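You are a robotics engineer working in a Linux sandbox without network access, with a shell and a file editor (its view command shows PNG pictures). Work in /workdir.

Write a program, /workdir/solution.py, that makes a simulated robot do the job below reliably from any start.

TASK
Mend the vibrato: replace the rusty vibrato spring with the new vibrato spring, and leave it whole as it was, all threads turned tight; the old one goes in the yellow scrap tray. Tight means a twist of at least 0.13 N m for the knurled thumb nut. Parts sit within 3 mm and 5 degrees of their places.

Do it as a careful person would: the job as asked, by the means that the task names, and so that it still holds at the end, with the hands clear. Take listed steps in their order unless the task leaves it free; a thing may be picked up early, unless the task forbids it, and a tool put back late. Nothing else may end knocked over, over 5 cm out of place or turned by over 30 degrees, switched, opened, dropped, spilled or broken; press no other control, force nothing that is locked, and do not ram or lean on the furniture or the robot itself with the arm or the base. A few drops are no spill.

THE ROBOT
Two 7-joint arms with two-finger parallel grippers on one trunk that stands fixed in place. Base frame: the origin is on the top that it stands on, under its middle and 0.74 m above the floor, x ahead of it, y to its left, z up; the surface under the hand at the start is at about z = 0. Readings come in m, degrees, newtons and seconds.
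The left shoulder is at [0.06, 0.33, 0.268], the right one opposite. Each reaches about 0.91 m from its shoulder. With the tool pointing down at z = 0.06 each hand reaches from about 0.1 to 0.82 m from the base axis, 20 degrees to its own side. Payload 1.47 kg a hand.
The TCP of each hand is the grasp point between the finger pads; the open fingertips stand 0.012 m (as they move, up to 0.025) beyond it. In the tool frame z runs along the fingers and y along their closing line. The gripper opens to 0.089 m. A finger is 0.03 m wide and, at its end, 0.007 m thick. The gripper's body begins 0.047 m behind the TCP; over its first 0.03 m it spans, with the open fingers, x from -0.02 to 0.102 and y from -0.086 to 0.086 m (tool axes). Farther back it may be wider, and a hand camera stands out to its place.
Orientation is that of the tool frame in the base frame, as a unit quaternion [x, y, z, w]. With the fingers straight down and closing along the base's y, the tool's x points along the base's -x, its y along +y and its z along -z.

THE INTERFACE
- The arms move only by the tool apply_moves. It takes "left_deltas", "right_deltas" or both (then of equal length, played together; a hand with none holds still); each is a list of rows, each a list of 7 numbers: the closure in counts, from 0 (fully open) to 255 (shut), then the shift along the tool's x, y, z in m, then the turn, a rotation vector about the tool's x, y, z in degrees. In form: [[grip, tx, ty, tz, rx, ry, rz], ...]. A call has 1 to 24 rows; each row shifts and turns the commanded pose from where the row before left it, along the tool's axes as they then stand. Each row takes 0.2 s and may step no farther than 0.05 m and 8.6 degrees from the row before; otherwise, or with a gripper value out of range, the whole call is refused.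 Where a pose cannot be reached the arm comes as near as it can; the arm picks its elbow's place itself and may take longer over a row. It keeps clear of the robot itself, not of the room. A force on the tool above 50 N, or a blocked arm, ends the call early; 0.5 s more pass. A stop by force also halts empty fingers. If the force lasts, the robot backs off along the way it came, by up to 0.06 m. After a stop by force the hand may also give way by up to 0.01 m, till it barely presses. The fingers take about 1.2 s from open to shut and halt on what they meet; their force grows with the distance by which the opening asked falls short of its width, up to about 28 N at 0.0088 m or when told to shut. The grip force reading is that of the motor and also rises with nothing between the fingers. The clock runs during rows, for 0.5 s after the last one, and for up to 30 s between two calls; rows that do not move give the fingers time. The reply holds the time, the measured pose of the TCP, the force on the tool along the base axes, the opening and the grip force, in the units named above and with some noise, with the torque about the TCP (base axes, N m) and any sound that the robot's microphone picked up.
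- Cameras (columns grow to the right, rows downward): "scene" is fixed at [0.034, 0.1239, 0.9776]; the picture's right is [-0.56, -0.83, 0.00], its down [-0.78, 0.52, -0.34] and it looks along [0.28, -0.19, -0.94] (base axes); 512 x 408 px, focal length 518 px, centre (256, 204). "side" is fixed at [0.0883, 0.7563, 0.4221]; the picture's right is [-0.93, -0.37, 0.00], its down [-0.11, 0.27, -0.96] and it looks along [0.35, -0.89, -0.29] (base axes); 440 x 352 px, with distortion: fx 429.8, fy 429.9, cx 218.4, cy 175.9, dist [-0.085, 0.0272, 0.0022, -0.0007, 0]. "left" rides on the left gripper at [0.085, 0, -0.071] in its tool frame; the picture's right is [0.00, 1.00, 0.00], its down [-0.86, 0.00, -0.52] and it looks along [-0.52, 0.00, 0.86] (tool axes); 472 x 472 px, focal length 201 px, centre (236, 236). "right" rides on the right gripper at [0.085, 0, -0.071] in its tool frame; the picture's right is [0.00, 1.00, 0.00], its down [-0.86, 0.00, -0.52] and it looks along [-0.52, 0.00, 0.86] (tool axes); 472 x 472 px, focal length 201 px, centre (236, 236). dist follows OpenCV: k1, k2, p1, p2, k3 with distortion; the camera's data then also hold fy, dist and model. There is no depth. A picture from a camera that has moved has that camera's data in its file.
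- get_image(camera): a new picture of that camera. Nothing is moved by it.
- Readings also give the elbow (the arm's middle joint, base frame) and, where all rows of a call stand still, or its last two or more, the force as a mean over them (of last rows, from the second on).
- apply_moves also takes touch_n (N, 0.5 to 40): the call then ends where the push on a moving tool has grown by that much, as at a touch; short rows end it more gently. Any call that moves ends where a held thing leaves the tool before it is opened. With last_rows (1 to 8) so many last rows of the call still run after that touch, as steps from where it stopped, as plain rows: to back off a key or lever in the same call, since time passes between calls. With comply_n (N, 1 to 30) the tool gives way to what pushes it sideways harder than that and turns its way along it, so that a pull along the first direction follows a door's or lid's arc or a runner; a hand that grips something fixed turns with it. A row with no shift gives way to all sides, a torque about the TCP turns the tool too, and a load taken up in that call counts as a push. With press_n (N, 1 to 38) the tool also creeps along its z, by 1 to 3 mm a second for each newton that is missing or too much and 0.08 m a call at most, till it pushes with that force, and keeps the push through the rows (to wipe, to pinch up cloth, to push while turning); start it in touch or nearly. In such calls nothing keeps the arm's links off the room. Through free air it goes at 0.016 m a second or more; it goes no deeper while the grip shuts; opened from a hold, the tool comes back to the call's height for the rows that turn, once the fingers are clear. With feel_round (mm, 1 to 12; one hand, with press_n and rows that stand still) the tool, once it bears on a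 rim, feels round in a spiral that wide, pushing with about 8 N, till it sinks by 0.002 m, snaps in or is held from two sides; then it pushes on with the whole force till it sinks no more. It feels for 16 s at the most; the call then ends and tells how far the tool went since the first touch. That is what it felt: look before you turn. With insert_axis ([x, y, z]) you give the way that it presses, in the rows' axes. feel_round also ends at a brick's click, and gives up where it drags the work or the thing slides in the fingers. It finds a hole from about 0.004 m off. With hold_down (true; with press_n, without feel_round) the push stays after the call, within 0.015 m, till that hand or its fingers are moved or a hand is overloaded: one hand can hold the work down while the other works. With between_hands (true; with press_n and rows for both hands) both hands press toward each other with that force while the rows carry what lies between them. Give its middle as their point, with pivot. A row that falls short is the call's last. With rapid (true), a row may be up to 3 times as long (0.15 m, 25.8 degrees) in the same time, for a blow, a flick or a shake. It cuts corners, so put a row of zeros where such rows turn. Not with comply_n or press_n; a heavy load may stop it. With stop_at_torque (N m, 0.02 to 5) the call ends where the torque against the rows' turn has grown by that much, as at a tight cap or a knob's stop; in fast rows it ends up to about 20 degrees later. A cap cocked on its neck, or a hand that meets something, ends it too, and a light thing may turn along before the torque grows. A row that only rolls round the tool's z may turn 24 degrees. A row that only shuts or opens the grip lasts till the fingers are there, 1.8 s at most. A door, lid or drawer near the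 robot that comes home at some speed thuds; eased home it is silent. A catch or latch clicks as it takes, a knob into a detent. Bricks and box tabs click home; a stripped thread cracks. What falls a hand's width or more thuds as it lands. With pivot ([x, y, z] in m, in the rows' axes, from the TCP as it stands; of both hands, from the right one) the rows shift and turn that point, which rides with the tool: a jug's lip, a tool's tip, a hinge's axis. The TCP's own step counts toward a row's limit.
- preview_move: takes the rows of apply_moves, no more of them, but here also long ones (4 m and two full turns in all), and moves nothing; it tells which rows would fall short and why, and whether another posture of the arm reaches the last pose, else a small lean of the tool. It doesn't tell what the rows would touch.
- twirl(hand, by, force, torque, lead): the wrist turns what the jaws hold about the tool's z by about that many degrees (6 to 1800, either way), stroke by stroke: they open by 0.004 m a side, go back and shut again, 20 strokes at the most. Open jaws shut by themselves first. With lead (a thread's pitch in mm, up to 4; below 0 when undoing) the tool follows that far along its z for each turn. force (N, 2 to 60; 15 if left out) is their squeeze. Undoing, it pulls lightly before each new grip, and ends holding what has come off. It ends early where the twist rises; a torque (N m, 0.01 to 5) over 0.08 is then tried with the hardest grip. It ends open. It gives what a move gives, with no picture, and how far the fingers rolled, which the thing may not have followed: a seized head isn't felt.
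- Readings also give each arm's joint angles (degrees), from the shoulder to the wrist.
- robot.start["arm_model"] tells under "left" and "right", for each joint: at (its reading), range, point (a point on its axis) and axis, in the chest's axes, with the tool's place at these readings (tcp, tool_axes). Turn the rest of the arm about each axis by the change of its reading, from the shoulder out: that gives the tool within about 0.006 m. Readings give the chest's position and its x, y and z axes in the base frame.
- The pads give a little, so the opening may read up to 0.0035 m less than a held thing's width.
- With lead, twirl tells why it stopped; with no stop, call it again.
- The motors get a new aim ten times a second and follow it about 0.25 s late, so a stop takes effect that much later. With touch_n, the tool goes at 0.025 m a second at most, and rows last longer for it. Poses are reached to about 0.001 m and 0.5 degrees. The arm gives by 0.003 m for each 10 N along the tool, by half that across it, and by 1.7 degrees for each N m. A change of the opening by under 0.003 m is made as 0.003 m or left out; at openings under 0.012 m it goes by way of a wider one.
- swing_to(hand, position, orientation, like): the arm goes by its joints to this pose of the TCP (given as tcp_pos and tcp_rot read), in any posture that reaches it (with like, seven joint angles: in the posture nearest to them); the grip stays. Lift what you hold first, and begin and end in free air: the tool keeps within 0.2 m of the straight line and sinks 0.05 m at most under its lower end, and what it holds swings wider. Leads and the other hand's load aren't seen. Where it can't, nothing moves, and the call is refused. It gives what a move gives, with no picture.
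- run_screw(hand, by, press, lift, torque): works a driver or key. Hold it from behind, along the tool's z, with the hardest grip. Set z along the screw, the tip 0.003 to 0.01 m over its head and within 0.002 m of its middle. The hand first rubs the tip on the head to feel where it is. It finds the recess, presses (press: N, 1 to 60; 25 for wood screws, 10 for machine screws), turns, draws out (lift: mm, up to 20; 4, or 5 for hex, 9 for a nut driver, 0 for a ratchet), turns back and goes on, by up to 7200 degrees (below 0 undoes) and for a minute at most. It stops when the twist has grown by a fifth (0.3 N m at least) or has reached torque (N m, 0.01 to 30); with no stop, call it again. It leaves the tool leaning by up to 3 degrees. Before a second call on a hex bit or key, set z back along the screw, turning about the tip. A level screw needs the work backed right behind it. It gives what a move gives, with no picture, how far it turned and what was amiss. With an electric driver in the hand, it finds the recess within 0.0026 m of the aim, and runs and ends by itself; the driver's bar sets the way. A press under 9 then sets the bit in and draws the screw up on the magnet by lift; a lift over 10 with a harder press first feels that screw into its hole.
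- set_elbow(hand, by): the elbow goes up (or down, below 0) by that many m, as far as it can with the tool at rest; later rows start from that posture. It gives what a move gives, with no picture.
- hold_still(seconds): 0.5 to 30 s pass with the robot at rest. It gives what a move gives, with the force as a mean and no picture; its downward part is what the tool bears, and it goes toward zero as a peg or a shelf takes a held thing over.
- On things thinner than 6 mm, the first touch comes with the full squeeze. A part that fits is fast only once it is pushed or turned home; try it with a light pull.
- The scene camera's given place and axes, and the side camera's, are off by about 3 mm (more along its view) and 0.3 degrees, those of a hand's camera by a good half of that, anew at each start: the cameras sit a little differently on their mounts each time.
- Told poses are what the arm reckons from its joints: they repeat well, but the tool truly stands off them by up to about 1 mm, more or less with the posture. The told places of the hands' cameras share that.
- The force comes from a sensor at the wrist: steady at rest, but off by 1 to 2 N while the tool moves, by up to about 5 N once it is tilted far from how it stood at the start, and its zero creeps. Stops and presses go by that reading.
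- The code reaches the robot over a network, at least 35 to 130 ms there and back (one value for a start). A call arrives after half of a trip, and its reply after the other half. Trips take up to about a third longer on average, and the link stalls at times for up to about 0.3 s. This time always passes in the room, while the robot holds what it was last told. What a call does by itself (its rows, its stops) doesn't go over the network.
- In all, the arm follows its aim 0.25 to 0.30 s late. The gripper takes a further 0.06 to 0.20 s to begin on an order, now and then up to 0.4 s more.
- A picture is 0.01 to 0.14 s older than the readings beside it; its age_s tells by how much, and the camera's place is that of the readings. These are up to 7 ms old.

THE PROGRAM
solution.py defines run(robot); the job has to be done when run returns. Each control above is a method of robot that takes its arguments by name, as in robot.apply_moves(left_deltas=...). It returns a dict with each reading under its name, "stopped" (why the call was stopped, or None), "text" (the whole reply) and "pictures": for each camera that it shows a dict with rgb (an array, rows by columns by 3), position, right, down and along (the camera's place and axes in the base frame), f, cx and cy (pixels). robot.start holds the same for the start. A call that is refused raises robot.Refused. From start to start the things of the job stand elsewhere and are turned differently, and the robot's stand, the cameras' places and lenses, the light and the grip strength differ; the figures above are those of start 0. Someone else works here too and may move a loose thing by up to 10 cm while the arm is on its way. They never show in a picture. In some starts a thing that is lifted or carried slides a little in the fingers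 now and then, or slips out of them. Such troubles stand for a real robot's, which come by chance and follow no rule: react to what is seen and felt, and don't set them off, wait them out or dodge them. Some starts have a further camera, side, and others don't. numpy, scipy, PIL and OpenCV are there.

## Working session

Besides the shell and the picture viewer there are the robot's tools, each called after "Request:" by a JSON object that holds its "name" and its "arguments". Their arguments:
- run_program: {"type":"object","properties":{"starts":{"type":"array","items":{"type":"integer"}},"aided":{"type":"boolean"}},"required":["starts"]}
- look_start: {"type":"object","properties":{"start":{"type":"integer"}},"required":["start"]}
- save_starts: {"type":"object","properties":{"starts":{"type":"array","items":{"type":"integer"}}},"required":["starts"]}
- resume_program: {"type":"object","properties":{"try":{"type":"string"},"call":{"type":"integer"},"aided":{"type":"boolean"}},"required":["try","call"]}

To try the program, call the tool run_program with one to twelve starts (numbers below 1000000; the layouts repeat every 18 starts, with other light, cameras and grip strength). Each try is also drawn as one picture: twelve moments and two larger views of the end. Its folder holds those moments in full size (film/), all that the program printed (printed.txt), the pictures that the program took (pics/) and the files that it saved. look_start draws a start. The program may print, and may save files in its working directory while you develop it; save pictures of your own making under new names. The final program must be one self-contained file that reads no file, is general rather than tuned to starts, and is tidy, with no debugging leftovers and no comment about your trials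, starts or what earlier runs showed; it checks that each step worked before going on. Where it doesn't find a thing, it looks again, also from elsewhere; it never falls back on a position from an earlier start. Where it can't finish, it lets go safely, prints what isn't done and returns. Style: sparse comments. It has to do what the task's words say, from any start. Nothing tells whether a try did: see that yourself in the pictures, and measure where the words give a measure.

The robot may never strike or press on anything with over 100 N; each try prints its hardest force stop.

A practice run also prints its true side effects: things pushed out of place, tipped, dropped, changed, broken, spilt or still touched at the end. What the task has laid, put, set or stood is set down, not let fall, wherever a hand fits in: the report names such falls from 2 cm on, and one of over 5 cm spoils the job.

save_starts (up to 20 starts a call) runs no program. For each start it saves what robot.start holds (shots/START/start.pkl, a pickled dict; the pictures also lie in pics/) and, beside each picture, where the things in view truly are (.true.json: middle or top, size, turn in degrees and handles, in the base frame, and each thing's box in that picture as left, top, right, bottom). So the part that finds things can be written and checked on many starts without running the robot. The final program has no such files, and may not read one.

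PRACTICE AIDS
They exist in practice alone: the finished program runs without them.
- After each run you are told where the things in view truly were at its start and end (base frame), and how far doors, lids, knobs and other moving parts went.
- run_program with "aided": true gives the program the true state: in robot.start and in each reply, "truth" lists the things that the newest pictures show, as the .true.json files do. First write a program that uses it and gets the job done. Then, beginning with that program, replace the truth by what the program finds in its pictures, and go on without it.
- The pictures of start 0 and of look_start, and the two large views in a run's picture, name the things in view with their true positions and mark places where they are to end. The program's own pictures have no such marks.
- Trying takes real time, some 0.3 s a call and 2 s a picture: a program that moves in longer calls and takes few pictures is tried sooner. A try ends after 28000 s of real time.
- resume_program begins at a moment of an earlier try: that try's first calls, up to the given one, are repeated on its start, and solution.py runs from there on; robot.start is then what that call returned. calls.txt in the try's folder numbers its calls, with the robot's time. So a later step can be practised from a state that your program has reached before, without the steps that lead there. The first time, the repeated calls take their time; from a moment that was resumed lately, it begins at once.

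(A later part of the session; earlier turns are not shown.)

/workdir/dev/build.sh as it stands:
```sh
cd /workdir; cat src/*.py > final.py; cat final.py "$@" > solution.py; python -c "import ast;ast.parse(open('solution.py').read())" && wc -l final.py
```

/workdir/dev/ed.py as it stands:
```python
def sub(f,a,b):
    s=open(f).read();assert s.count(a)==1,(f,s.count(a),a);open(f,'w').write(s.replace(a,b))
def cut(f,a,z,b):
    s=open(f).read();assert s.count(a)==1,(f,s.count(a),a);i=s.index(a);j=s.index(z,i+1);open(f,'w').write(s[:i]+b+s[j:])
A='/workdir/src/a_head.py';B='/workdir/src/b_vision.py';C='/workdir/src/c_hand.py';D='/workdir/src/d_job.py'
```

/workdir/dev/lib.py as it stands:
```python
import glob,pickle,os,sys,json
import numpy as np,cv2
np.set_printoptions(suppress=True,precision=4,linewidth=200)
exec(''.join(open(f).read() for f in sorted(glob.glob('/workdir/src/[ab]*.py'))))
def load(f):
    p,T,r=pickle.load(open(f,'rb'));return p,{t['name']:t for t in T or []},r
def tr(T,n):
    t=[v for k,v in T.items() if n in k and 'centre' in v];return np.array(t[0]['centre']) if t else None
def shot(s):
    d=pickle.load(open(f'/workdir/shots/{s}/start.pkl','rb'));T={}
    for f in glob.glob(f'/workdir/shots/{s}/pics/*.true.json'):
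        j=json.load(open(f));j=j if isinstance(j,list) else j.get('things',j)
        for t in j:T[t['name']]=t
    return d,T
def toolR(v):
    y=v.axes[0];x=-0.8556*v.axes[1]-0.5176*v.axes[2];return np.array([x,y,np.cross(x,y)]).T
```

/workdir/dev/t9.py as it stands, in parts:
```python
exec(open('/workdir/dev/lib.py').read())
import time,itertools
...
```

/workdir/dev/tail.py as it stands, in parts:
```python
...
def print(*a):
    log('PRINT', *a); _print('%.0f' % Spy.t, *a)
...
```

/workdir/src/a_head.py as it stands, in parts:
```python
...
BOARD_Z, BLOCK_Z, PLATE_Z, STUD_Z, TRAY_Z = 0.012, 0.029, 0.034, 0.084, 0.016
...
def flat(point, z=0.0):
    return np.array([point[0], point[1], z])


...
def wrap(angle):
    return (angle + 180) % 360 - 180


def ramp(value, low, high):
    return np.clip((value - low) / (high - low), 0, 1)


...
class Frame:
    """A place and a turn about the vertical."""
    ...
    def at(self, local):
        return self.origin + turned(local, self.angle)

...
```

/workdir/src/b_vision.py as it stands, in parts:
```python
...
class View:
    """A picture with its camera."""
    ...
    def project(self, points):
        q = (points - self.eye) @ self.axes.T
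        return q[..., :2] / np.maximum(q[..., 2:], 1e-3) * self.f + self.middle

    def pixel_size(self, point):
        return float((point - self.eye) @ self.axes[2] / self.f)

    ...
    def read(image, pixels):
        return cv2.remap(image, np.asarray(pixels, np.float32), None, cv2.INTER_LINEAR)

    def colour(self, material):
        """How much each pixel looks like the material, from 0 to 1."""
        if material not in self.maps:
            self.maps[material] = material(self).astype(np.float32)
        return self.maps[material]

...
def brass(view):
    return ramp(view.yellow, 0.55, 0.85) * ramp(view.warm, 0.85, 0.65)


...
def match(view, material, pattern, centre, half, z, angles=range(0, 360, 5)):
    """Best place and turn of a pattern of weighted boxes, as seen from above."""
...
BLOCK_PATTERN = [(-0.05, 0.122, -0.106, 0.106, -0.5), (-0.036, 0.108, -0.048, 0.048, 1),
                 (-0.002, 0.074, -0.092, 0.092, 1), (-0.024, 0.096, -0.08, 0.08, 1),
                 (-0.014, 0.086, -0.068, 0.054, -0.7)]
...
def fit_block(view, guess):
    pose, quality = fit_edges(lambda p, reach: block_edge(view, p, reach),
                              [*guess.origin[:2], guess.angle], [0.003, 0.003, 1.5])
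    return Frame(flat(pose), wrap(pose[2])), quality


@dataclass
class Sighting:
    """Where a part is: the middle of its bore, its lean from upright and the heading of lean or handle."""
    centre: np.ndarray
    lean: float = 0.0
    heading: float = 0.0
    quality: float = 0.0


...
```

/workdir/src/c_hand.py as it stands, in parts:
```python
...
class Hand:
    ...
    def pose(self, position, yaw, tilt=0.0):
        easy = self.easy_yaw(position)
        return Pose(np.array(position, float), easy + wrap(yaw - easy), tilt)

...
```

Request:
{"name": "run_program", "arguments": {"starts": [22,28,31,35,34,20], "aided": true}}

```text
start 22: the program ran to its end; ended at 57 s after 43 calls; force stops 0; side effects: none; picture: runs/014_start22/film.png
truly, at the start (base frame, m): new vibrato spring middle [0.086, -0.164, 0.013], turned -6.0 degrees; vibrato arm middle [0.182, 0.073, 0.066], turned -90.0 degrees; fibre washer middle [0.182, 0.03, 0.072], turned -90.0 degrees; knurled thumb nut middle [0.182, 0.03, 0.079], turned -90.0 degrees; rusty vibrato spring middle [0.182, 0.03, 0.048], turned -90.0 degrees; scrap tray top [0.203, -0.205, 0.016], turned -90.0 degrees; vibrato leaflet middle [0.521, -0.041, 0.133], turned -91.0 degrees; vibrato tailpiece middle [0.218, 0.03, 0.048], turned -90.0 degrees; grey work board middle [0.233, 0.04, 0.012], turned -90.0 degrees; yellow scrap tray middle [0.203, -0.205, 0.024], turned -90.0 degrees
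truly, at the end (base frame, m): new vibrato spring middle [0.086, -0.164, 0.013], turned -6.0 degrees; vibrato arm middle [0.182, 0.073, 0.066], turned -90.0 degrees; fibre washer middle [0.182, 0.03, 0.072], turned -90.0 degrees; knurled thumb nut middle [0.182, 0.03, 0.079], turned -90.0 degrees; rusty vibrato spring middle [0.182, 0.03, 0.048], turned -90.0 degrees; scrap tray top [0.203, -0.205, 0.016], turned -90.0 degrees; yellow scrap tray middle [0.203, -0.205, 0.024], turned -90.0 degrees; vibrato tailpiece middle [0.218, 0.03, 0.048], turned -90.0 degrees; grey work board middle [0.233, 0.04, 0.012], turned -90.0 degrees; polishing cloth middle [0.096, -0.53, 0.018], its own corners [[0.03, -0.466, 0.001], [0.002, -0.546, 0.023], [0.152, -0.526, 0.001], [0.121, -0.424, 0.001]], 25% lying open; vibrato leaflet middle [0.521, -0.041, 0.133], turned -91.0 degrees
48 right S([ 0.0863 -0.1632  0.0133] lean 0 head 0.0 q 0.69) (array([0.3, 0.8, 0.3]), (-6.0, 0))

start 28: the program ran to its end; ended at 53 s after 37 calls; force stops 0; side effects: none; picture: runs/014_start28/film.png
truly, at the start (base frame, m): new vibrato spring middle [0.193, -0.119, 0.011], turned 90.0 degrees; vibrato arm middle [0.282, 0.123, 0.066], turned -90.0 degrees; fibre washer middle [0.282, 0.08, 0.072], turned -90.0 degrees; knurled thumb nut middle [0.282, 0.08, 0.079], turned -90.0 degrees; rusty vibrato spring middle [0.282, 0.08, 0.048], turned -90.0 degrees; scrap tray top [0.303, -0.155, 0.016], turned -90.0 degrees; yellow scrap tray middle [0.303, -0.155, 0.024], turned -90.0 degrees; vibrato tailpiece middle [0.318, 0.08, 0.048], turned -90.0 degrees; grey work board middle [0.333, 0.09, 0.012], turned -90.0 degrees; vibrato leaflet middle [0.612, 0.127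, 0.133], turned -91.0 degrees
truly, at the end (base frame, m): new vibrato spring middle [0.193, -0.119, 0.011], turned 90.0 degrees; vibrato arm middle [0.282, 0.123, 0.066], turned -90.0 degrees; fibre washer middle [0.282, 0.08, 0.072], turned -90.0 degrees; knurled thumb nut middle [0.282, 0.08, 0.079], turned -90.0 degrees; rusty vibrato spring middle [0.282, 0.08, 0.048], turned -90.0 degrees; scrap tray top [0.303, -0.155, 0.016], turned -90.0 degrees; yellow scrap tray middle [0.303, -0.155, 0.024], turned -90.0 degrees; vibrato tailpiece middle [0.318, 0.08, 0.048], turned -90.0 degrees; grey work board middle [0.333, 0.09, 0.012], turned -90.0 degrees; polishing cloth middle [0.196, -0.48, 0.018], its own corners [[0.13, -0.416, 0.001], [0.101, -0.496, 0.023], [0.252, -0.476, 0.001], [0.221, -0.374, 0.001]], 25% lying open
48 right S([ 0.1945 -0.1186  0.011 ] lean 90 head 5.6 q 0.97) (array([1.5, 0.4, 0. ]), (90.0, 90))

start 31: the program ran to its end; ended at 50 s after 37 calls; force stops 0; side effects: none; picture: runs/014_start31/film.png
truly, at the start (base frame, m): new vibrato spring middle [0.233, -0.084, 0.025], turned -43.0 degrees; vibrato arm middle [0.282, 0.123, 0.066], turned -90.0 degrees; fibre washer middle [0.282, 0.08, 0.072], turned -90.0 degrees; knurled thumb nut middle [0.282, 0.08, 0.079], turned -90.0 degrees; rusty vibrato spring middle [0.282, 0.08, 0.048], turned -90.0 degrees; scrap tray top [0.303, -0.155, 0.016], turned -90.0 degrees; yellow scrap tray middle [0.303, -0.155, 0.024], turned -90.0 degrees; vibrato leaflet middle [0.603, -0.011, 0.133], turned -88.0 degrees; vibrato tailpiece middle [0.318, 0.08, 0.048], turned -90.0 degrees; grey work board middle [0.333, 0.09, 0.012], turned -90.0 degrees
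truly, at the end (base frame, m): new vibrato spring middle [0.233, -0.084, 0.025], turned -43.0 degrees; vibrato arm middle [0.282, 0.123, 0.066], turned -90.0 degrees; fibre washer middle [0.282, 0.08, 0.072], turned -90.0 degrees; knurled thumb nut middle [0.282, 0.08, 0.079], turned -90.0 degrees; rusty vibrato spring middle [0.282, 0.08, 0.048], turned -90.0 degrees; scrap tray top [0.303, -0.155, 0.016], turned -90.0 degrees; yellow scrap tray middle [0.303, -0.155, 0.024], turned -90.0 degrees; vibrato tailpiece middle [0.318, 0.08, 0.048], turned -90.0 degrees; grey work board middle [0.333, 0.09, 0.012], turned -90.0 degrees; polishing cloth middle [0.196, -0.48, 0.018], its own corners [[0.13, -0.416, 0.001], [0.101, -0.496, 0.023], [0.252, -0.476, 0.001], [0.221, -0.374, 0.001]], 25% lying open; vibrato leaflet middle [0.603, -0.011, 0.133], turned -88.0 degrees
46 right S([ 0.2335 -0.0843  0.0248] lean 0 head 0.0 q 0.86) (array([ 0.5, -0.3, -0.3]), (-43.0, 0))

start 35: the program ran to its end; ended at 52 s after 38 calls; force stops 0; side effects: none; picture: runs/014_start35/film.png
truly, at the start (base frame, m): new vibrato spring middle [0.193, -0.138, 0.011], turned 88.0 degrees; vibrato arm middle [0.282, 0.123, 0.066], turned -90.0 degrees; fibre washer middle [0.282, 0.08, 0.072], turned -90.0 degrees; knurled thumb nut middle [0.282, 0.08, 0.079], turned -90.0 degrees; rusty vibrato spring middle [0.282, 0.08, 0.048], turned -90.0 degrees; scrap tray top [0.303, -0.155, 0.016], turned -90.0 degrees; yellow scrap tray middle [0.303, -0.155, 0.024], turned -90.0 degrees; vibrato leaflet middle [0.606, 0.084, 0.133], turned -93.0 degrees; vibrato tailpiece middle [0.318, 0.08, 0.048], turned -90.0 degrees; grey work board middle [0.333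, 0.09, 0.012], turned -90.0 degrees
truly, at the end (base frame, m): new vibrato spring middle [0.193, -0.138, 0.011], turned 88.0 degrees; vibrato arm middle [0.282, 0.123, 0.066], turned -90.0 degrees; fibre washer middle [0.282, 0.08, 0.072], turned -90.0 degrees; knurled thumb nut middle [0.282, 0.08, 0.079], turned -90.0 degrees; rusty vibrato spring middle [0.282, 0.08, 0.048], turned -90.0 degrees; scrap tray top [0.303, -0.155, 0.016], turned -90.0 degrees; yellow scrap tray middle [0.303, -0.155, 0.024], turned -90.0 degrees; vibrato tailpiece middle [0.318, 0.08, 0.048], turned -90.0 degrees; polishing cloth middle [0.196, -0.48, 0.018], its own corners [[0.13, -0.416, 0.001], [0.102, -0.496, 0.023], [0.252, -0.476, 0.001], [0.221, -0.374, 0.001]], 25% lying open; grey work board middle [0.333, 0.09, 0.012], turned -90.0 degrees
47 right S([ 0.1944 -0.1419  0.011 ] lean 90 head -176.3 q 1.03) (array([ 1.4, -3.9,  0. ]), (88.0, 90))

start 34: the program ran to its end; ended at 52 s after 37 calls; force stops 0; side effects: none; picture: runs/014_start34/film.png
truly, at the start (base frame, m): new vibrato spring middle [0.347, -0.078, 0.025], turned 136.0 degrees; vibrato arm middle [0.282, 0.123, 0.066], turned -90.0 degrees; fibre washer middle [0.282, 0.08, 0.072], turned -90.0 degrees; knurled thumb nut middle [0.282, 0.08, 0.079], turned -90.0 degrees; rusty vibrato spring middle [0.282, 0.08, 0.048], turned -90.0 degrees; scrap tray top [0.235, -0.153, 0.016], turned 153.0 degrees; vibrato tailpiece middle [0.318, 0.08, 0.048], turned -90.0 degrees; vibrato leaflet middle [0.619, 0.096, 0.133], turned -87.0 degrees; grey work board middle [0.333, 0.09, 0.012], turned -90.0 degrees; yellow scrap tray middle [0.235, -0.153, 0.024], turned 153.0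 degrees
truly, at the end (base frame, m): new vibrato spring middle [0.347, -0.078, 0.025], turned 136.0 degrees; vibrato arm middle [0.282, 0.123, 0.066], turned -90.0 degrees; fibre washer middle [0.282, 0.08, 0.072], turned -90.0 degrees; knurled thumb nut middle [0.282, 0.08, 0.079], turned -90.0 degrees; rusty vibrato spring middle [0.282, 0.08, 0.048], turned -90.0 degrees; scrap tray top [0.235, -0.153, 0.016], turned 153.0 degrees; yellow scrap tray middle [0.235, -0.153, 0.024], turned 153.0 degrees; vibrato tailpiece middle [0.318, 0.08, 0.048], turned -90.0 degrees; grey work board middle [0.333, 0.09, 0.012], turned -90.0 degrees; vibrato leaflet middle [0.619, 0.096, 0.133], turned -87.0 degrees; polishing cloth middle [0.196, -0.48, 0.018], its own corners [[0.13, -0.416, 0.001], [0.101, -0.496, 0.023], [0.252, -0.476, 0.001], [0.221, -0.374, 0.001]], 25% lying open
48 right S([ 0.3468 -0.0788  0.025 ] lean 0 head 0.0 q 0.85) (array([-0.2, -0.8,  0. ]), (136.0, 0))

start 20: the program ran to its end; ended at 52 s after 37 calls; force stops 0; side effects: none; picture: runs/014_start20/film.png
truly, at the start (base frame, m): new vibrato spring middle [0.296, -0.081, 0.025], turned -116.0 degrees; vibrato arm middle [0.282, 0.123, 0.066], turned -90.0 degrees; fibre washer middle [0.282, 0.08, 0.072], turned -90.0 degrees; knurled thumb nut middle [0.282, 0.08, 0.079], turned -90.0 degrees; rusty vibrato spring middle [0.282, 0.08, 0.048], turned -90.0 degrees; scrap tray top [0.303, -0.155, 0.016], turned -90.0 degrees; vibrato tailpiece middle [0.318, 0.08, 0.048], turned -90.0 degrees; yellow scrap tray middle [0.303, -0.155, 0.024], turned -90.0 degrees; grey work board middle [0.333, 0.09, 0.012], turned -90.0 degrees; vibrato leaflet middle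 [0.623, 0.118, 0.133], turned -91.0 degrees
truly, at the end (base frame, m): new vibrato spring middle [0.296, -0.081, 0.025], turned -116.0 degrees; vibrato arm middle [0.282, 0.123, 0.066], turned -90.0 degrees; fibre washer middle [0.282, 0.08, 0.072], turned -90.0 degrees; knurled thumb nut middle [0.282, 0.08, 0.079], turned -90.0 degrees; rusty vibrato spring middle [0.282, 0.08, 0.048], turned -90.0 degrees; scrap tray top [0.303, -0.155, 0.016], turned -90.0 degrees; yellow scrap tray middle [0.303, -0.155, 0.024], turned -90.0 degrees; vibrato tailpiece middle [0.318, 0.08, 0.048], turned -90.0 degrees; grey work board middle [0.333, 0.09, 0.012], turned -90.0 degrees; polishing cloth middle [0.196, -0.48, 0.018], its own corners [[0.13, -0.416, 0.001], [0.101, -0.496, 0.023], [0.252, -0.476, 0.001], [0.221, -0.374, 0.001]], 25% lying open; vibrato leaflet middle [0.623, 0.118, 0.133], turned -91.0 degrees
48 right S([ 0.296  -0.0796  0.0257] lean 0 head 0.0 q 0.87) (array([0. , 1.4, 0.7]), (-116.0, 0))
```

```bash
cd /workdir; grep -h -e REAL -e 'calibrate None' runs/014*/log.txt | cut -c1-200; sh dev/build.sh dev/tail.py
```

```text
< calibrate None (array([0.2827, 0.0788, 0.    ]), np.float64(0.1), ([0.318, 0.08, 0.048], -90.0), array([ 4.0736, -0.9221, -0.375 ]))
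< calibrate None (array([0.2815, 0.0811, 0.    ]), np.float64(0.33), ([0.318, 0.08, 0.048], -90.0), array([-1.1454, -1.6812,  1.5   ]))
REAL 92.42596697807312 2.211405874
< calibrate None (array([0.181 , 0.0293, 0.    ]), np.float64(-0.23), ([0.218, 0.03, 0.048], -90.0), array([-0.6351, -1.7102,  1.25  ]))
< calibrate None (array([0.1822, 0.0307, 0.    ]), np.float64(-0.19), ([0.218, 0.03, 0.048], -90.0), array([-3.1063,  0.1469,  4.125 ]))
REAL 99.5418393611908 2.253775417
< calibrate None (array([0.283 , 0.0787, 0.    ]), np.float64(0.11), ([0.318, 0.08, 0.048], -90.0), array([-0.0373, -1.7017, -1.5625]))
< calibrate None (array([0.2825, 0.0804, 0.    ]), np.float64(0.14), ([0.318, 0.08, 0.048], -90.0), array([-1.4673,  1.757 ,  2.5   ]))
REAL 93.19737243652344 2.244800478
< calibrate None (array([0.2822, 0.0813, 0.    ]), np.float64(0.14), ([0.318, 0.08, 0.048], -90.0), array([-0.266, -1.969, -0.5  ]))
< calibrate None (array([0.2819, 0.0796, 0.    ]), np.float64(-0.05), ([0.318, 0.08, 0.048], -90.0), array([-2.6117,  1.023 , -1.    ]))
REAL 85.79690861701965 2.131196397
< calibrate None (array([0.2824, 0.0816, 0.    ]), np.float64(0.05), ([0.318, 0.08, 0.048], -90.0), array([-0.7506, -0.084 ,  4.75  ]))
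< calibrate None (array([0.2821, 0.0784, 0.    ]), np.float64(0.07), ([0.318, 0.08, 0.048], -90.0), array([-0.8981, -0.9061,  3.25  ]))
REAL 85.15025448799133 2.223693741
< calibrate None (array([0.2817, 0.0817, 0.    ]), np.float64(0.31), ([0.318, 0.08, 0.048], -90.0), array([-0.3096, -0.4069,  3.    ]))
< calibrate None (array([0.2821, 0.0801, 0.    ]), np.float64(0.38), ([0.318, 0.08, 0.048], -90.0), array([ 1.3171, -1.2047,  0.5   ]))
REAL 92.68869042396545 2.277940584
1110 final.py
```

Request:
{"name": "run_program", "arguments": {"starts": [1,28], "aided": true}}

```text
start 1: the program ran to its end; ended at 560 s after 256 calls; force stops 0; side effects: none; picture: runs/015_start1/film.png
truly, at the start (base frame, m): new vibrato spring middle [0.126, -0.115, 0.013], turned -8.0 degrees; vibrato arm middle [0.232, 0.073, 0.066], turned -90.0 degrees; fibre washer middle [0.232, 0.03, 0.072], turned -90.0 degrees; knurled thumb nut middle [0.232, 0.03, 0.079], turned -90.0 degrees; rusty vibrato spring middle [0.232, 0.03, 0.048], turned -90.0 degrees; scrap tray top [0.253, -0.205, 0.016], turned -90.0 degrees; vibrato leaflet middle [0.568, 0.077, 0.133], turned -89.0 degrees; yellow scrap tray middle [0.253, -0.205, 0.024], turned -90.0 degrees; vibrato tailpiece middle [0.268, 0.03, 0.048], turned -90.0 degrees; grey work board middle [0.283, 0.04, 0.012], turned -90.0 degrees
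truly, at the end (base frame, m): new vibrato spring middle [0.232, 0.029, 0.049], turned -10.0 degrees; vibrato arm middle [0.231, 0.073, 0.066], turned -90.0 degrees; fibre washer middle [0.231, 0.029, 0.073], turned -89.0 degrees; knurled thumb nut middle [0.296, 0.155, 0.018], turned 60.0 degrees; rusty vibrato spring middle [0.254, -0.206, 0.029], turned -90.0 degrees; scrap tray top [0.253, -0.205, 0.016], turned -90.0 degrees; polishing cloth middle [0.146, -0.53, 0.018], its own corners [[0.08, -0.466, 0.001], [0.052, -0.546, 0.023], [0.202, -0.526, 0.001], [0.171, -0.424, 0.001]], 25% lying open; yellow scrap tray middle [0.253, -0.205, 0.024], turned -90.0 degrees
469 the grip missed the thumb nut; trying again
480 the grip missed the thumb nut; trying again
496 the grip missed the thumb nut; trying again
513 the grip missed the thumb nut; trying again
524 the grip missed the thumb nut; trying again
540 the grip missed the thumb nut; trying again
556 the grip missed the thumb nut; trying again
557 Stopped: too many attempts failed. Not done: tighten the thumb nut.

start 28: the program ran to its end; ended at 577 s after 268 calls; force stops 0; side effects: none; picture: runs/015_start28/film.png
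truly, at the start (base frame, m): new vibrato spring middle [0.193, -0.119, 0.011], turned 90.0 degrees; vibrato arm middle [0.282, 0.123, 0.066], turned -90.0 degrees; fibre washer middle [0.282, 0.08, 0.072], turned -90.0 degrees; knurled thumb nut middle [0.282, 0.08, 0.079], turned -90.0 degrees; rusty vibrato spring middle [0.282, 0.08, 0.048], turned -90.0 degrees; scrap tray top [0.303, -0.155, 0.016], turned -90.0 degrees; yellow scrap tray middle [0.303, -0.155, 0.024], turned -90.0 degrees; vibrato tailpiece middle [0.318, 0.08, 0.048], turned -90.0 degrees; grey work board middle [0.333, 0.09, 0.012], turned -90.0 degrees; vibrato leaflet middle [0.612, 0.127, 0.133], turned -91.0 degrees
truly, at the end (base frame, m): new vibrato spring middle [0.282, 0.08, 0.049], turned 167.0 degrees; vibrato arm middle [0.282, 0.123, 0.066], turned -90.0 degrees; fibre washer middle [0.281, 0.08, 0.073], turned -90.0 degrees; knurled thumb nut middle [0.347, 0.204, 0.018], turned 60.0 degrees; rusty vibrato spring middle [0.304, -0.156, 0.029], turned -90.0 degrees; scrap tray top [0.303, -0.155, 0.016], turned -90.0 degrees; polishing cloth middle [0.196, -0.48, 0.018], its own corners [[0.13, -0.416, 0.001], [0.101, -0.496, 0.023], [0.252, -0.476, 0.001], [0.221, -0.374, 0.001]], 25% lying open; yellow scrap tray middle [0.303, -0.155, 0.024], turned -90.0 degrees; folded red t-shirt middle [0.172, -0.742, 0.029], turned -89.0 degrees; folded red t-shirt middle [0.179, -0.739, 0.009], turned -91.0 degrees
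482 the grip missed the thumb nut; trying again
493 the grip missed the thumb nut; trying again
511 the grip missed the thumb nut; trying again
527 the grip missed the thumb nut; trying again
538 the grip missed the thumb nut; trying again
556 the grip missed the thumb nut; trying again
572 the grip missed the thumb nut; trying again
574 Stopped: too many attempts failed. Not done: tighten the thumb nut.
```

```bash
cd /workdir; awk '/inspect right new spring/{f=1} f' runs/015_start28/log.txt | head -n 150 | cut -c1-230 | sed 's/the force on the tool changed by as much as was asked;/TOUCH/; s/ F \[[^]]*\]//'
```

```text
> inspect right new spring S([ 0.1918 -0.1196  0.02  ] lean 0 head 0.0 q 0.00) 20:13
96    r 334.6 apply 9  [0.2309, -0.1651, 0.1315] op 0.0888 J [-102, 50, 143, 167, -31, 61, -21]  
97    pic 097_right
98    r 335.9 apply 2  [0.1579, -0.1553, 0.1309] op 0.0888 J [-96, 60, 153, 173, -25, 65, -9]  
99    pic 099_right
< inspect S([ 0.1944 -0.1189  0.0035] lean 90 head 9.4 q 1.00) ('truth', (array([ 0.193, -0.119,  0.011]), 90.0, 90), 'err', array([ 1.4,  0.1, -7.5]))
> grasp right new spring S([ 0.1944 -0.1189  0.011 ] lean 90 head 9.4 q 1.00) 20:19
< choose P([ 0.2052 -0.1171  0.0316] -171 18) 
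101    r 339.5 apply 12  [0.2055, -0.117, 0.1317] op 0.0351 J [-98, 26, 145, 154, -3, 62, 44]  
102    r 343.5 apply 17 {'touch_n': 3} [0.2051, -0.1176, 0.0498] op 0.0351 J [-92, 11, 138, 159, 4, 43, 34]  
103    r 346.1 apply 10 {'touch_n': 3.0} [0.2057, -0.1168, 0.0313] op 0.0351 J [-89, 6, 136, 159, 10, 39, 29]  
104    r 347.6 apply 1  [0.2058, -0.1167, 0.0316] op 0.0213 J [-89, 6, 136, 160, 10, 39, 30]  
105    r 350.4 apply 11  [0.2057, -0.1175, 0.1323] op 0.0213 J [-99, 27, 146, 154, -3, 62, 44]  
< grasp False 
> set_down right  20:36
< choose P([ 0.4116 -0.0657  0.045 ] -90 -54) 
107    r 354.9 apply 19  [0.412, -0.0663, 0.1315] op 0.0213 J [-72, 67, 80, 149, -40, 18, -52]  
108    r 358.5 apply 15 {'touch_n': 3} [0.412, -0.0659, 0.058] op 0.0213 J [-64, 68, 66, 147, -45, 9, -57]  
109    r 360.9 apply 16 {'touch_n': 3.0} [0.4127, -0.0661, 0.0463] op 0.0213 J [-63, 69, 63, 146, -46, 8, -58] stopped in row 9 (right hand): TOUCH 
110    r 362.1 apply 1  [0.4127, -0.0661, 0.0462] op 0.0324 J [-62, 69, 63, 146, -46, 8, -58]  
111    r 363.7 apply 5  [0.4118, -0.0661, 0.1323] op 0.0324 J [-72, 67, 81, 149, -40, 17, -52]  
> inspect right new spring S([ 0.4127 -0.0502  0.0288] lean 0 head -270.1 q 1.00) 21:00
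112    r 365.7 apply 7  [0.4531, -0.0958, 0.1318] op 0.0888 J [-46, 29, 82, 125, -35, 55, -33]  
113    pic 113_right
114    r 367.0 apply 3  [0.3724, -0.0953, 0.1314] op 0.0888 J [-65, 27, 104, 139, -34, 52, -26]  
115    pic 115_right
< inspect S([ 0.4128 -0.0549  0.0255] lean 0 head 0.0 q 0.84) ('truth', (array([ 0.412, -0.056,  0.025]), 166.0, 180), 'err', array([0.8, 1.1, 0.5]))
> grasp right new spring S([ 0.4128 -0.0549  0.0255] lean 0 head 0.0 q 0.84) 21:05
< choose P([ 0.4128 -0.0549  0.0485] -90 0) 
117    r 368.4 apply 2  [0.4129, -0.0547, 0.1318] op 0.0348 J [-41, 24, 83, 128, -31, 53, -28]  
118    r 371.8 apply 14 {'touch_n': 3} [0.4129, -0.0548, 0.0664] op 0.0348 J [-28, 29, 67, 130, -40, 45, -23]  
119    r 374.2 apply 9 {'touch_n': 3.0} [0.4132, -0.0548, 0.0484] op 0.0348 J [-25, 31, 63, 130, -42, 43, -21]  
120    r 375.4 apply 1  [0.4131, -0.0548, 0.0484] op 0.0213 J [-25, 31, 63, 130, -43, 43, -20]  
121    r 377.9 apply 9  [0.4129, -0.0551, 0.132] op 0.0213 J [-41, 23, 83, 128, -30, 52, -29]  
< grasp True 
> put_on_stud right 21:19
122    r 379.4 apply 5  [0.2823, 0.0807, 0.1315] op 0.0213 J [-9, 22, 74, 124, -28, 52, -7]  
123    pic 123_right
< register  (array([0.2814, 0.0814, 0.    ]), np.float64(0.4), ([0.317, 0.081, 0.048], -90.0), 'in hand', array([-0.7, -1.3, 23.5]), (166.0, 180), 'thought', array([ 0. , -0. , 22.9]))
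124    r 380.4 apply 1  [0.2807, 0.0815, 0.1314] op 0.0213 J [-9, 22, 74, 124, -28, 52, -7]  
125    r 381.2 apply 1  [0.2806, 0.0815, 0.125] op 0.0213 J [-7, 23, 73, 124, -29, 51, -7]  
126    r 382.0 apply 1  [0.2807, 0.0815, 0.1251] op 0.0213 J [-7, 23, 73, 124, -29, 51, -7]  
127    r 382.8 apply 1  [0.282, 0.0809, 0.1249] op 0.0213 J [-8, 23, 73, 124, -29, 51, -7]  
> seat right 0.0714 21:28
128    r 388.2 apply 24 {'touch_n': 4} [0.2819, 0.0814, 0.0772] op 0.0213 J [0, 28, 64, 126, -36, 46, -2]  
129    r 389.7 apply 6 {'touch_n': 4} [0.2823, 0.0812, 0.072] op 0.0213 J [0, 29, 63, 126, -37, 46, -2] stopped in row 5 (right hand): TOUCH 
< seat 0.0006 
130    r 390.9 apply 1  [0.2823, 0.0812, 0.072] op 0.0324 J [0, 29, 63, 126, -37, 46, -2]  
131    r 392.1 apply 3  [0.2819, 0.0809, 0.1181] op 0.0324 J [-6, 24, 71, 125, -30, 50, -6]  
132    r 393.3 apply 1  [0.2817, 0.0811, 0.118] op 0.0135 J [-6, 24, 71, 125, -30, 50, -6]  
133    r 394.1 apply 1  [0.2807, 0.0816, 0.118] op 0.0135 J [-6, 24, 71, 125, -30, 50, -6]  
134    r 397.2 apply 15 {'touch_n': 3} [0.2815, 0.0818, 0.0865] op 0.0135 J [-1, 27, 65, 126, -34, 47, -4] stopped in row 13 (right hand): the force on the tool changed by as much as was asked 
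135    r 398.5 apply 3  [0.2808, 0.0819, 0.1318] op 0.0135 J [-8, 22, 74, 124, -27, 52, -8]  
< stack_height 0.0615 
136    r 399.3 apply 1  [0.2816, 0.0817, 0.1702] op 0.0135 J [-15, 18, 81, 122, -21, 56, -12]  
137    r 402.7 apply 14  [0.2993, -0.4504, 0.3006] op 0.0135 J [-120, 77, 138, 135, -43, 111, 0]  
> inspect left vibrato arm S([0.3936 0.2341 0.0173] lean 0 head 90.0 q 1.00) 22:02
138    l 404.9 apply 8  [0.3527, 0.298, 0.1316] op 0.0888 J [18, -27, -12, 159, -7, 48, -77]  
139    pic 139_left
140    l 407.0 apply 3  [0.432, 0.2982, 0.1315] op 0.0888 J [19, -10, -15, 144, -3, 45, -82]  
141    pic 141_left
< inspect S([0.3936 0.2341 0.018 ] lean 1 head 89.6 q 0.77) ('truth', (array([0.392, 0.235, 0.017]), -90.0, 0), 'err', array([ 1.6, -0.9,  1. ]))
> grasp left vibrato arm S([0.3936 0.2341 0.018 ] lean 1 head 89.6 q 0.77) 22:09
< choose P([0.3936 0.2341 0.039 ] 90 0) 
143    l 409.6 apply 2  [0.3936, 0.2345, 0.1323] op 0.0348 J [23, -15, -8, 150, -3, 45, -72]  
144    l 413.4 apply 15 {'touch_n': 3} [0.3938, 0.2339, 0.0585] op 0.0348 J [24, -3, -8, 153, -1, 29, -73]  
145    l 416.0 apply 10 {'touch_n': 3.0} [0.3939, 0.2343, 0.0382] op 0.0348 J [24, 0, -8, 154, 0, 25, -74]  
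146    l 417.4 apply 1  [0.3939, 0.2343, 0.0383] op 0.0219 J [24, 0, -8, 154, 0, 25, -74]  
147    l 420.0 apply 10  [0.3942, 0.2345, 0.1317] op 0.0219 J [23, -15, -7, 149, -2, 45, -72]  
< grasp True 
> put_on_stud left 22:25
148    l 421.6 apply 5  [0.2807, 0.0812, 0.1317] op 0.0219 J [36, -18, 11, 152, 5, 45, -45]  
149    pic 149_left
< register  (array([0.2824, 0.0791, 0.    ]), np.float64(-0.04), ([0.317, 0.081, 0.048], -90.0), 'in hand', array([-1.8,  0.7, 20.7]), (-90.0, 0), 'thought', array([ 0.2,  0. , 20.3]))
150    l 422.5 apply 1  [0.2824, 0.0793, 0.1315] op 0.0219 J [36, -18, 11, 152, 5, 45, -45]  
151    l 423.6 apply 2  [0.2822, 0.0791, 0.1155] op 0.0219 J [36, -15, 12, 153, 5, 42, -45]  
> seat left 0.0863 22:31
152    l 427.6 apply 18 {'touch_n': 4} [0.2829, 0.0787, 0.087] op 0.0219 J [36, -11, 12, 154, 4, 36, -44] stopped in row 17 (left hand): TOUCH 
< seat 0.0007 
153    l 428.6 apply 1  [0.2828, 0.0787, 0.0869] op 0.0335 J [36, -11, 12, 154, 4, 36, -44]  
154    l 429.6 apply 2  [0.2823, 0.0794, 0.1185] op 0.0335 J [36, -16, 12, 153, 5, 42, -45]  
155    l 430.8 apply 1  [0.2822, 0.0794, 0.1183] op 0.0135 J [36, -16, 12, 153, 5, 42, -45]  
156    l 431.6 apply 1  [0.2822, 0.0794, 0.1183] op 0.0135 J [36, -16, 12, 153, 5, 42, -45]  
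157    l 434.0 apply 15 {'touch_n': 3} [0.2824, 0.0789, 0.0968] op 0.0132 J [36, -12, 12, 154, 4, 38, -45] stopped in row 9 (left hand): TOUCH  
158    l 435.0 apply 2  [0.2824, 0.0796, 0.1322] op 0.0135 J [36, -18, 11, 152, 5, 45, -45]  
< stack_height 0.0718 
> inspect left washer S([0.3483 0.2034 0.0246] lean 0 head 90.2 q 1.00) 22:50
159    l 436.6 apply 5  [0.3063, 0.2489, 0.1317] op 0.0888 J [23, -36, -5, 165, -4, 50, -68]  
160    pic 160_left
161    l 438.0 apply 3  [0.3896, 0.2487, 0.1324] op 0.0888 J [23, -17, -9, 151, -3, 45, -72]  
162    pic 162_left
< inspect S([0.3486 0.2037 0.0253] lean 0 head 0.0 q 0.90) ('truth', (array([0.348, 0.205, 0.025]), -90.0, 0), 'err', array([ 0.6, -1.3,  0.3]))
> grasp left washer S([0.3486 0.2037 0.0253] lean 0 head 0.0 q 0.90) 22:55
< choose P([0.3486 0.2037 0.0458] 90 0) 
164    l 440.0 apply 2  [0.3489, 0.2042, 0.132] op 0.0389 J [27, -22, -3, 156, -2, 46, -65]  
165    l 443.2 apply 13 {'touch_n': 3} [0.3489, 0.2041, 0.0681] op 0.0389 J [27, -11, -3, 159, -1, 31, -65]  
166    l 446.2 apply 12 {'touch_n': 3.0} [0.3495, 0.2041, 0.0456] op 0.0389 J [27, -6, -3, 160, -1, 26, -65]  
167    l 447.6 apply 1  [0.3494, 0.2041, 0.0454] op 0.0257 J [27, -6, -3, 160, -1, 26, -65]  
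168    l 450.1 apply 9  [0.3489, 0.2044, 0.1321] op 0.0257 J [26, -22, -3, 156, -1, 46, -65]  
< grasp True 
> put_on_stud left 23:12
169    l 451.5 apply 4  [0.2829, 0.079, 0.1318] op 0.0257 J [37, -18, 11, 152, 4, 45, -45]  
170    pic 170_left
< register  (array([0.2819, 0.0785, 0.    ]), np.float64(-0.04), ([0.317, 0.081, 0.048], -90.0), 'in hand', array([-1. ,  1. , 20.8]), (-90.0, 1), 'thought', array([ 0.5,  0. , 20.1]))
171    l 452.4 apply 1  [0.2829, 0.079, 0.1317] op 0.0257 J [37, -18, 11, 152, 4, 45, -45]  
172    l 453.6 apply 3  [0.2823, 0.0794, 0.1119] op 0.0257 J [37, -15, 11, 153, 4, 41, -45]  
173    l 454.4 apply 1  [0.2816, 0.0786, 0.1109] op 0.0257 J [37, -15, 11, 153, 4, 41, -44]  
> seat left 0.0926 23:24
174    l 457.3 apply 13 {'touch_n': 4} [0.2818, 0.0788, 0.0933] op 0.0257 J [36, -12, 12, 154, 4, 37, -44] stopped in row 11 (left hand): TOUCH 
< seat 0.0007 
175    l 458.5 apply 1  [0.2818, 0.0788, 0.0932] op 0.0375 J [36, -12, 12, 154, 4, 37, -44]  
176    l 459.5 apply 2  [0.2814, 0.0794, 0.1184] op 0.0375 J [37, -16, 11, 153, 4, 43, -45]  
177    l 460.9 apply 1  [0.2814, 0.0794, 0.1183] op 0.0135 J [37, -16, 11, 153, 4, 43, -45]  
178    l 461.7 apply 1  [0.2822, 0.0788, 0.1182] op 0.0135 J [37, -16, 11, 152, 4, 43, -45]  
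179    l 463.9 apply 15 {'touch_n': 3} [0.2821, 0.0782, 0.0997] op 0.0135 J [36, -13, 12, 154, 4, 39, -44] stopped in row 8 (left hand): TOUCH  
180    l 464.9 apply 2  [0.2819, 0.0787, 0.132] op 0.014 J [37, -18, 11, 152, 5, 45, -45]  
< stack_height 0.0747 
> inspect left thumb nut S([0.3481 0.2037 0.0172] lean 0 head 60.1 q 1.00) 23:47
181    l 466.5 apply 5  [0.3067, 0.2493, 0.131] op 0.0888 J [23, -36, -6, 165, -4, 50, -68]  
182    pic 182_left
183    l 467.9 apply 3  [0.3884, 0.2493, 0.1314] op 0.0888 J [23, -17, -10, 151, -3, 45, -73]  
184    pic 184_left
< inspect None ('truth', (array([0.347, 0.204, 0.018]), 60.0, 0), 'err', None)
185    l 469.1 apply 2  [0.3481, 0.2544, 0.1994] op 0.0888 J [23, -33, -7, 151, -4, 61, -71]  
186    pic 186_left
187    l 471.6 apply 8  [0.2986, 0.45, 0.3003] op 0.0888 J [-4, -44, -15, 140, -10, 83, -44]  
188    pic 188_scene
> inspect right thumb nut S([ 0.2699 -0.1255  0.02  ] lean 0 head 0.0 q 0.00) 24:01
189    r 474.4 apply 9  [0.3079, -0.171, 0.131] op 0.0888 J [-76, 66, 114, 154, -58, 79, -10]  
190    pic 190_right
191    r 475.5 apply 2  [0.2309, -0.1706, 0.132] op 0.0888 J [-80, 71, 124, 165, -52, 80, -2]  
192    pic 192_right
< inspect S([ 0.2959 -0.142   0.0965] lean 0 head 0.0 q 0.71) ('truth', (array([0.347, 0.204, 0.018]), 60.0, 0), 'err', array([ -51.1, -346. ,   78.5]))
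> grasp right thumb nut S([ 0.2959 -0.142   0.0965] lean 0 head 0.0 q 0.71) 24:09
< choose P([ 0.2959 -0.142   0.1175] -90 0) 
194    r 477.9 apply 2  [0.2969, -0.1425, 0.1322] op 0.0335 J [-71, 63, 114, 153, -57, 75, -6]  
195    r 478.7 apply 1 {'touch_n': 3} [0.2959, -0.1421, 0.1322] op 0.0335 J [-71, 62, 114, 153, -56, 75, -6]  
196    r 480.9 apply 8 {'touch_n': 3.0} [0.2959, -0.1418, 0.1174] op 0.0335 J [-70, 62, 111, 154, -59, 73, -5]  
197    r 482.4 apply 1  [0.2959, -0.1419, 0.1175] op 0.0 J [-70, 62, 111, 154, -59, 73, -5]  
PRINT the grip missed the thumb nut; trying again
> recover 24:20
198    r 483.2 apply 1  [0.2963, -0.1414, 0.1327] op 0.0 J [-71, 62, 114, 153, -56, 75, -6]  
> inspect right thumb nut S([ 0.2959 -0.142   0.0965] lean 0 head 0.0 q 0.71) 24:21
199    r 484.3 apply 2  [0.3362, -0.1873, 0.1323] op 0.0548 J [-78, 65, 112, 151, -59, 79, -15]  
200    pic 200_right
201    r 485.6 apply 3  [0.2561, -0.1875, 0.1317] op 0.0883 J [-84, 71, 122, 163, -54, 80, -8]  
202    pic 202_right
< inspect S([ 0.3104 -0.1542  0.0867] lean 0 head 0.0 q 0.69) ('truth', (array([0.347, 0.204, 0.018]), 60.0, 0), 'err', array([ -36.6, -358.2,   68.6]))
> grasp right thumb nut S([ 0.3104 -0.1542  0.0867] lean 0 head 0.0 q 0.69) 24:26
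< choose P([ 0.3104 -0.1542  0.1077] -90 0) 
```

```bash
cd /workdir; cat > dev/maps.py <<'E'
exec(open('/workdir/dev/lib.py').read())
# maps.py material key cols files
mat=globals()[sys.argv[1]];key=sys.argv[2];cols=int(sys.argv[3]);ims=[]
for f in sys.argv[4:]:
    p,T,r=load(f);v=View(p);c=tr(T,key)
    if c is None:continue
    u=v.project(c);h=0.026/v.pixel_size(c);g=np.linspace(-h,h,150)
    G=np.stack(np.meshgrid(g,g),-1)+u
    grey=lambda m:np.repeat((np.clip(v.read(m.astype(np.float32),G),0,1)*255).astype(np.uint8)[...,None],3,2)
    a=(255*(v.read(p['rgb'],G)[:,:,::-1]/255.)**0.7).astype(np.uint8);cv2.putText(a,f.split('start')[-1][:-4],(2,11),0,0.4,(0,255,255),1)
    ims.append(np.hstack([a,grey(v.yellow),grey(v.colour(mat))]))
while len(ims)%cols:ims.append(ims[0]*0)
cv2.imwrite('v.png',np.vstack([np.hstack(ims[i:i+cols]) for i in range(0,len(ims),cols)]))
E
grep -B5 -m2 'inspect None' runs/015_start1/log.txt | cut -c1-150; grep -n 'slip' runs/015_start1/log.txt; d=runs/015_start28; python dev/maps.py brass nut 3 $d/182_left.pkl $d/184_left.pkl $d/186_left.pkl $d/188_scene.pkl runs/015_start1/1[67]?_left.pkl runs/010*/n2_far.pkl
```

```text
> inspect left thumb nut S([0.2965 0.1555 0.0206] lean 0 head 60.2 q 1.00) 24:16
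169    l 454.3 apply 5  [0.2563, 0.2008, 0.1315] F [0.3, -0.2, 0.1] op 0.0888 J [32, -43, 0, 169, 0, 53, -56]  
170    pic 170_left
171    l 455.4 apply 2  [0.3371, 0.2008, 0.1318] F [0.3, -0.3, 0.0] op 0.0888 J [29, -24, -4, 157, -2, 46, -62]  
172    pic 172_left
< inspect None ('truth', (array([0.296, 0.155, 0.018]), 60.0, 0), 'err', None)
```

View /workdir/v.png

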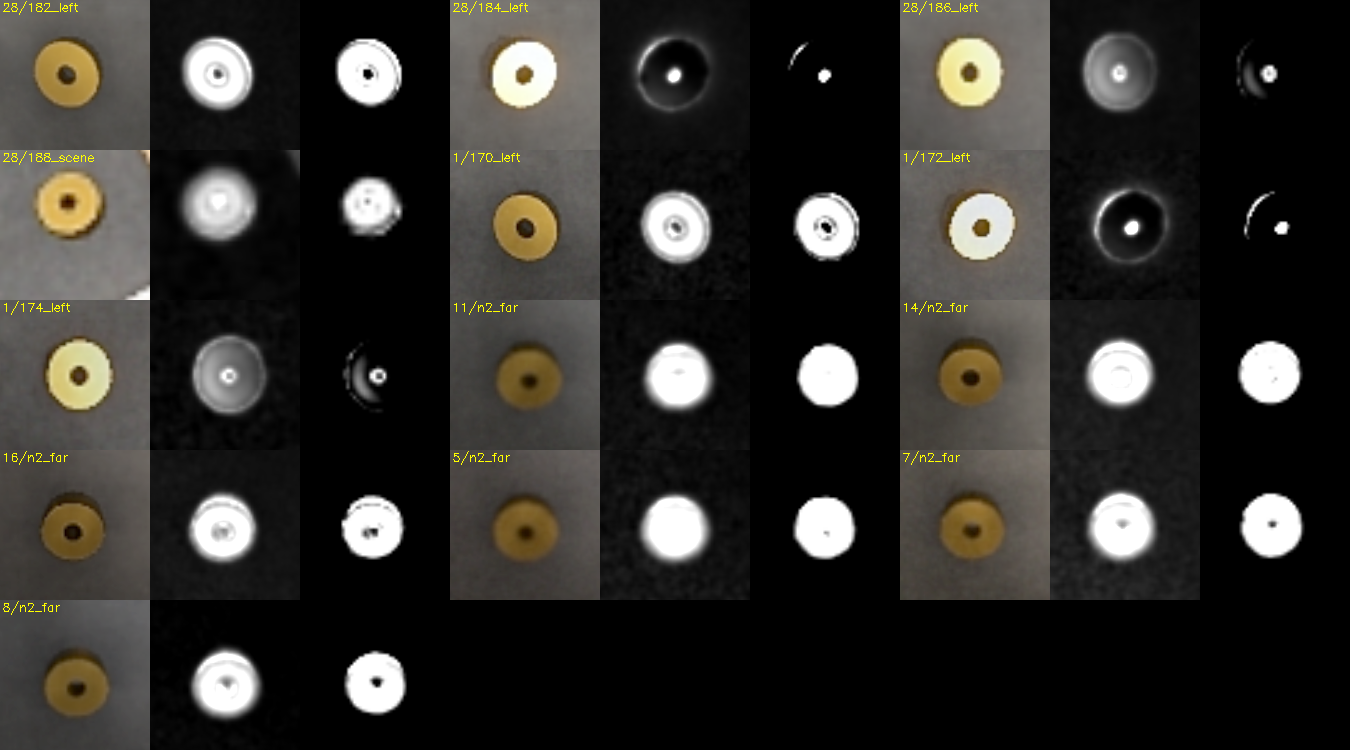

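```bash
cd /workdir; python - <<'E'
exec(open('dev/ed.py').read())
sub(B,'''    return ramp(view.yellow, 0.55, 0.85) * ramp(view.warm, 0.85, 0.65)
''','''    shining = ramp(view.yellow - view.warm, 0.22, 0.32) * ramp(view.root[..., 1], 13.5, 14.5)
    return np.maximum(shining, ramp(view.yellow, 0.55, 0.85) * ramp(view.warm, 0.85, 0.65))
''')
sub(B,'''    return Frame(flat(pose), wrap(pose[2])), quality

''','''    return Frame(flat(pose), wrap(pose[2])), quality


def seek_block(view, near, half):
    """Finds the vibrato by its wooden block, then by its edges, whichever way round it stands."""
    frame, score = match(view, wood, BLOCK_PATTERN, near, half, BLOCK_Z)
    guesses = (frame, Frame(frame.at([0.072, 0, 0]), frame.angle + 180))
    frame, quality = max((fit_block(view, guess) for guess in guesses), key=lambda fit: fit[1])
    return frame, quality * (score > 0.3)

''')
E
cat > dev/t10.py <<'E'
exec(open('/workdir/dev/lib.py').read())
import time
np.set_printoptions(precision=1)
for d in sorted(glob.glob('runs/01[345]*')):
    o=[]
    for f in sorted(glob.glob(d+'/0[012]*.pkl'))[:9]:
        p,T,_=load(f);v=View(p);S=tr(T,'tailpiece')
        if S is None: continue
        S=S-[0.036,0,0];t=time.time()
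        sc='scene' in f
        fr,q=seek_block(v,S+[0.02,0.01,0],0.4 if sc else 0.17);s=match(v,wood,BLOCK_PATTERN,S,0.17,BLOCK_Z,[0])[1]
        fl=fit_block(v,Frame(fr.at([0.072,0,0]),fr.angle+180))[1]
        o.append('%s%s %.1f q%.2f/%.2f s%.2f'%(f[-9:-8],(fr.origin-S)[:2]*1e3,fr.angle,q,fl,s))
    print(d[5:],' | '.join(o),round(time.time()-t,1))
E
python dev/t10.py
```

```text
013_start0 _[-0.7  0.3] 0.0 q0.56/0.33 s0.77 | _[0.5 1.5] 0.0 q0.49/0.28 s0.67 | _[0.3 0.4] 0.0 q0.54/0.35 s0.68 | _[-2.7  1. ] -0.1 q0.46/0.36 s0.69 | r[ 0.8 -1.4] -0.1 q0.50/0.30 s0.65 | r[1.6 0.2] -0.0 q0.50/0.32 s0.64 | r[-0.5  0.5] -0.2 q0.49/0.36 s0.62 0.3
014_start20 _[ 1.2 -5.3] -0.1 q0.57/0.35 s0.74 | _[3.3 2.2] 0.0 q0.49/0.29 s0.66 | _[ 4.1 -3.5] 0.0 q0.55/0.33 s0.65 | _[-3.6 -4.2] 0.1 q0.47/0.38 s0.67 | r[-0.7  3.1] 0.4 q0.51/0.32 s0.66 | r[-2.8  1. ] 0.2 q0.50/0.29 s0.63 | r[-2.4 -1.1] 0.5 q0.46/0.38 s0.66 0.3
014_start22 _[0.1 0.4] -0.6 q0.56/0.33 s0.71 | _[-2.3  0.6] -0.1 q0.51/0.29 s0.65 | _[0.3 0.3] -0.2 q0.55/0.33 s0.66 | _[-2.4 -2.8] 0.5 q0.44/0.37 s0.66 | r[-2.3  0.8] -0.1 q0.43/0.31 s0.63 | r[-0.9 -1.1] 0.1 q0.48/0.31 s0.61 | r[ 1.2 -0.5] 0.2 q0.47/0.40 s0.64 0.3
014_start28 _[ 3.1 -1.2] 0.2 q0.60/0.36 s0.71 | _[ 0.1 -0.2] -0.2 q0.51/0.31 s0.65 | _[2.6 0.1] 0.3 q0.55/0.34 s0.63 | _[ 8.9 -2.5] 0.3 q0.43/0.29 s0.66 | r[-1.  -0.9] 0.3 q0.48/0.33 s0.63 | r[ 1.7 -0.8] 0.2 q0.48/0.27 s0.62 | r[1.6 1.4] 0.1 q0.50/0.38 s0.65 0.3
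014_start31 _[1.4 1.8] -0.0 q0.56/0.33 s0.49 | _[-1.1  2.1] 0.3 q0.48/0.30 s0.48 | _[1.4 3. ] 0.1 q0.54/0.34 s0.45 | _[-0.1  0.5] 0.2 q0.46/0.38 s0.47 | r[-2.7 -0.3] 0.2 q0.50/0.31 s0.65 | r[-0.6 -3.5] -0.1 q0.52/0.30 s0.66 | r[ 3.6 -0.5] -0.1 q0.50/0.36 s0.65 0.3
014_start34 _[0.  1.1] 0.2 q0.48/0.38 s0.76 | _[0.1 3.1] -0.0 q0.45/0.30 s0.66 | _[0.2 1.9] -1.4 q0.44/0.36 s0.66 | _[-2.2  1.9] -1.1 q0.43/0.39 s0.70 | r[ 0.2 -0.7] 0.2 q0.45/0.32 s0.65 | r[-1.2 -0.6] -0.1 q0.46/0.27 s0.68 | r[-0.9 -2.3] 0.1 q0.46/0.34 s0.68 0.3
014_start35 _[-0.1  2. ] -0.2 q0.52/0.33 s0.77 | _[-0.7  2.6] 0.2 q0.49/0.32 s0.67 | _[0.  1.3] 0.1 q0.49/0.32 s0.67 | _[-2.4  1.2] -0.1 q0.47/0.28 s0.70 | r[1.9 0.8] 0.4 q0.55/0.33 s0.65 | r[0. 2.] 0.3 q0.54/0.31 s0.66 | r[-1.9 -0.2] 0.2 q0.58/0.42 s0.66 0.2
015_start1 _[-1.1 -1. ] 0.2 q0.60/0.36 s0.74 | _[0.  1.4] -0.1 q0.52/0.30 s0.65 | _[-0.1 -0.1] 0.1 q0.58/0.35 s0.67 | _[-1.6 -0.2] 0.4 q0.53/0.39 s0.67 | r[ 0.3 -1.3] 0.8 q0.44/0.32 s0.65 | r[0.3 0.9] -0.1 q0.48/0.29 s0.66 | r[0.1 0.4] 0.0 q0.48/0.38 s0.68 0.3
015_start28 _[ 3.5 -1.3] 0.2 q0.59/0.35 s0.70 | _[ 0.  -0.1] 0.0 q0.51/0.28 s0.65 | _[2.3 0.4] 0.1 q0.54/0.33 s0.62 | _[ 8.7 -2.7] 0.5 q0.44/0.30 s0.66 | r[-1.5 -1.7] 1.0 q0.48/0.35 s0.63 | r[ 1.4 -0.4] -0.2 q0.50/0.27 s0.62 | r[1.7 1.3] 0.2 q0.49/0.38 s0.65 0.2
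```

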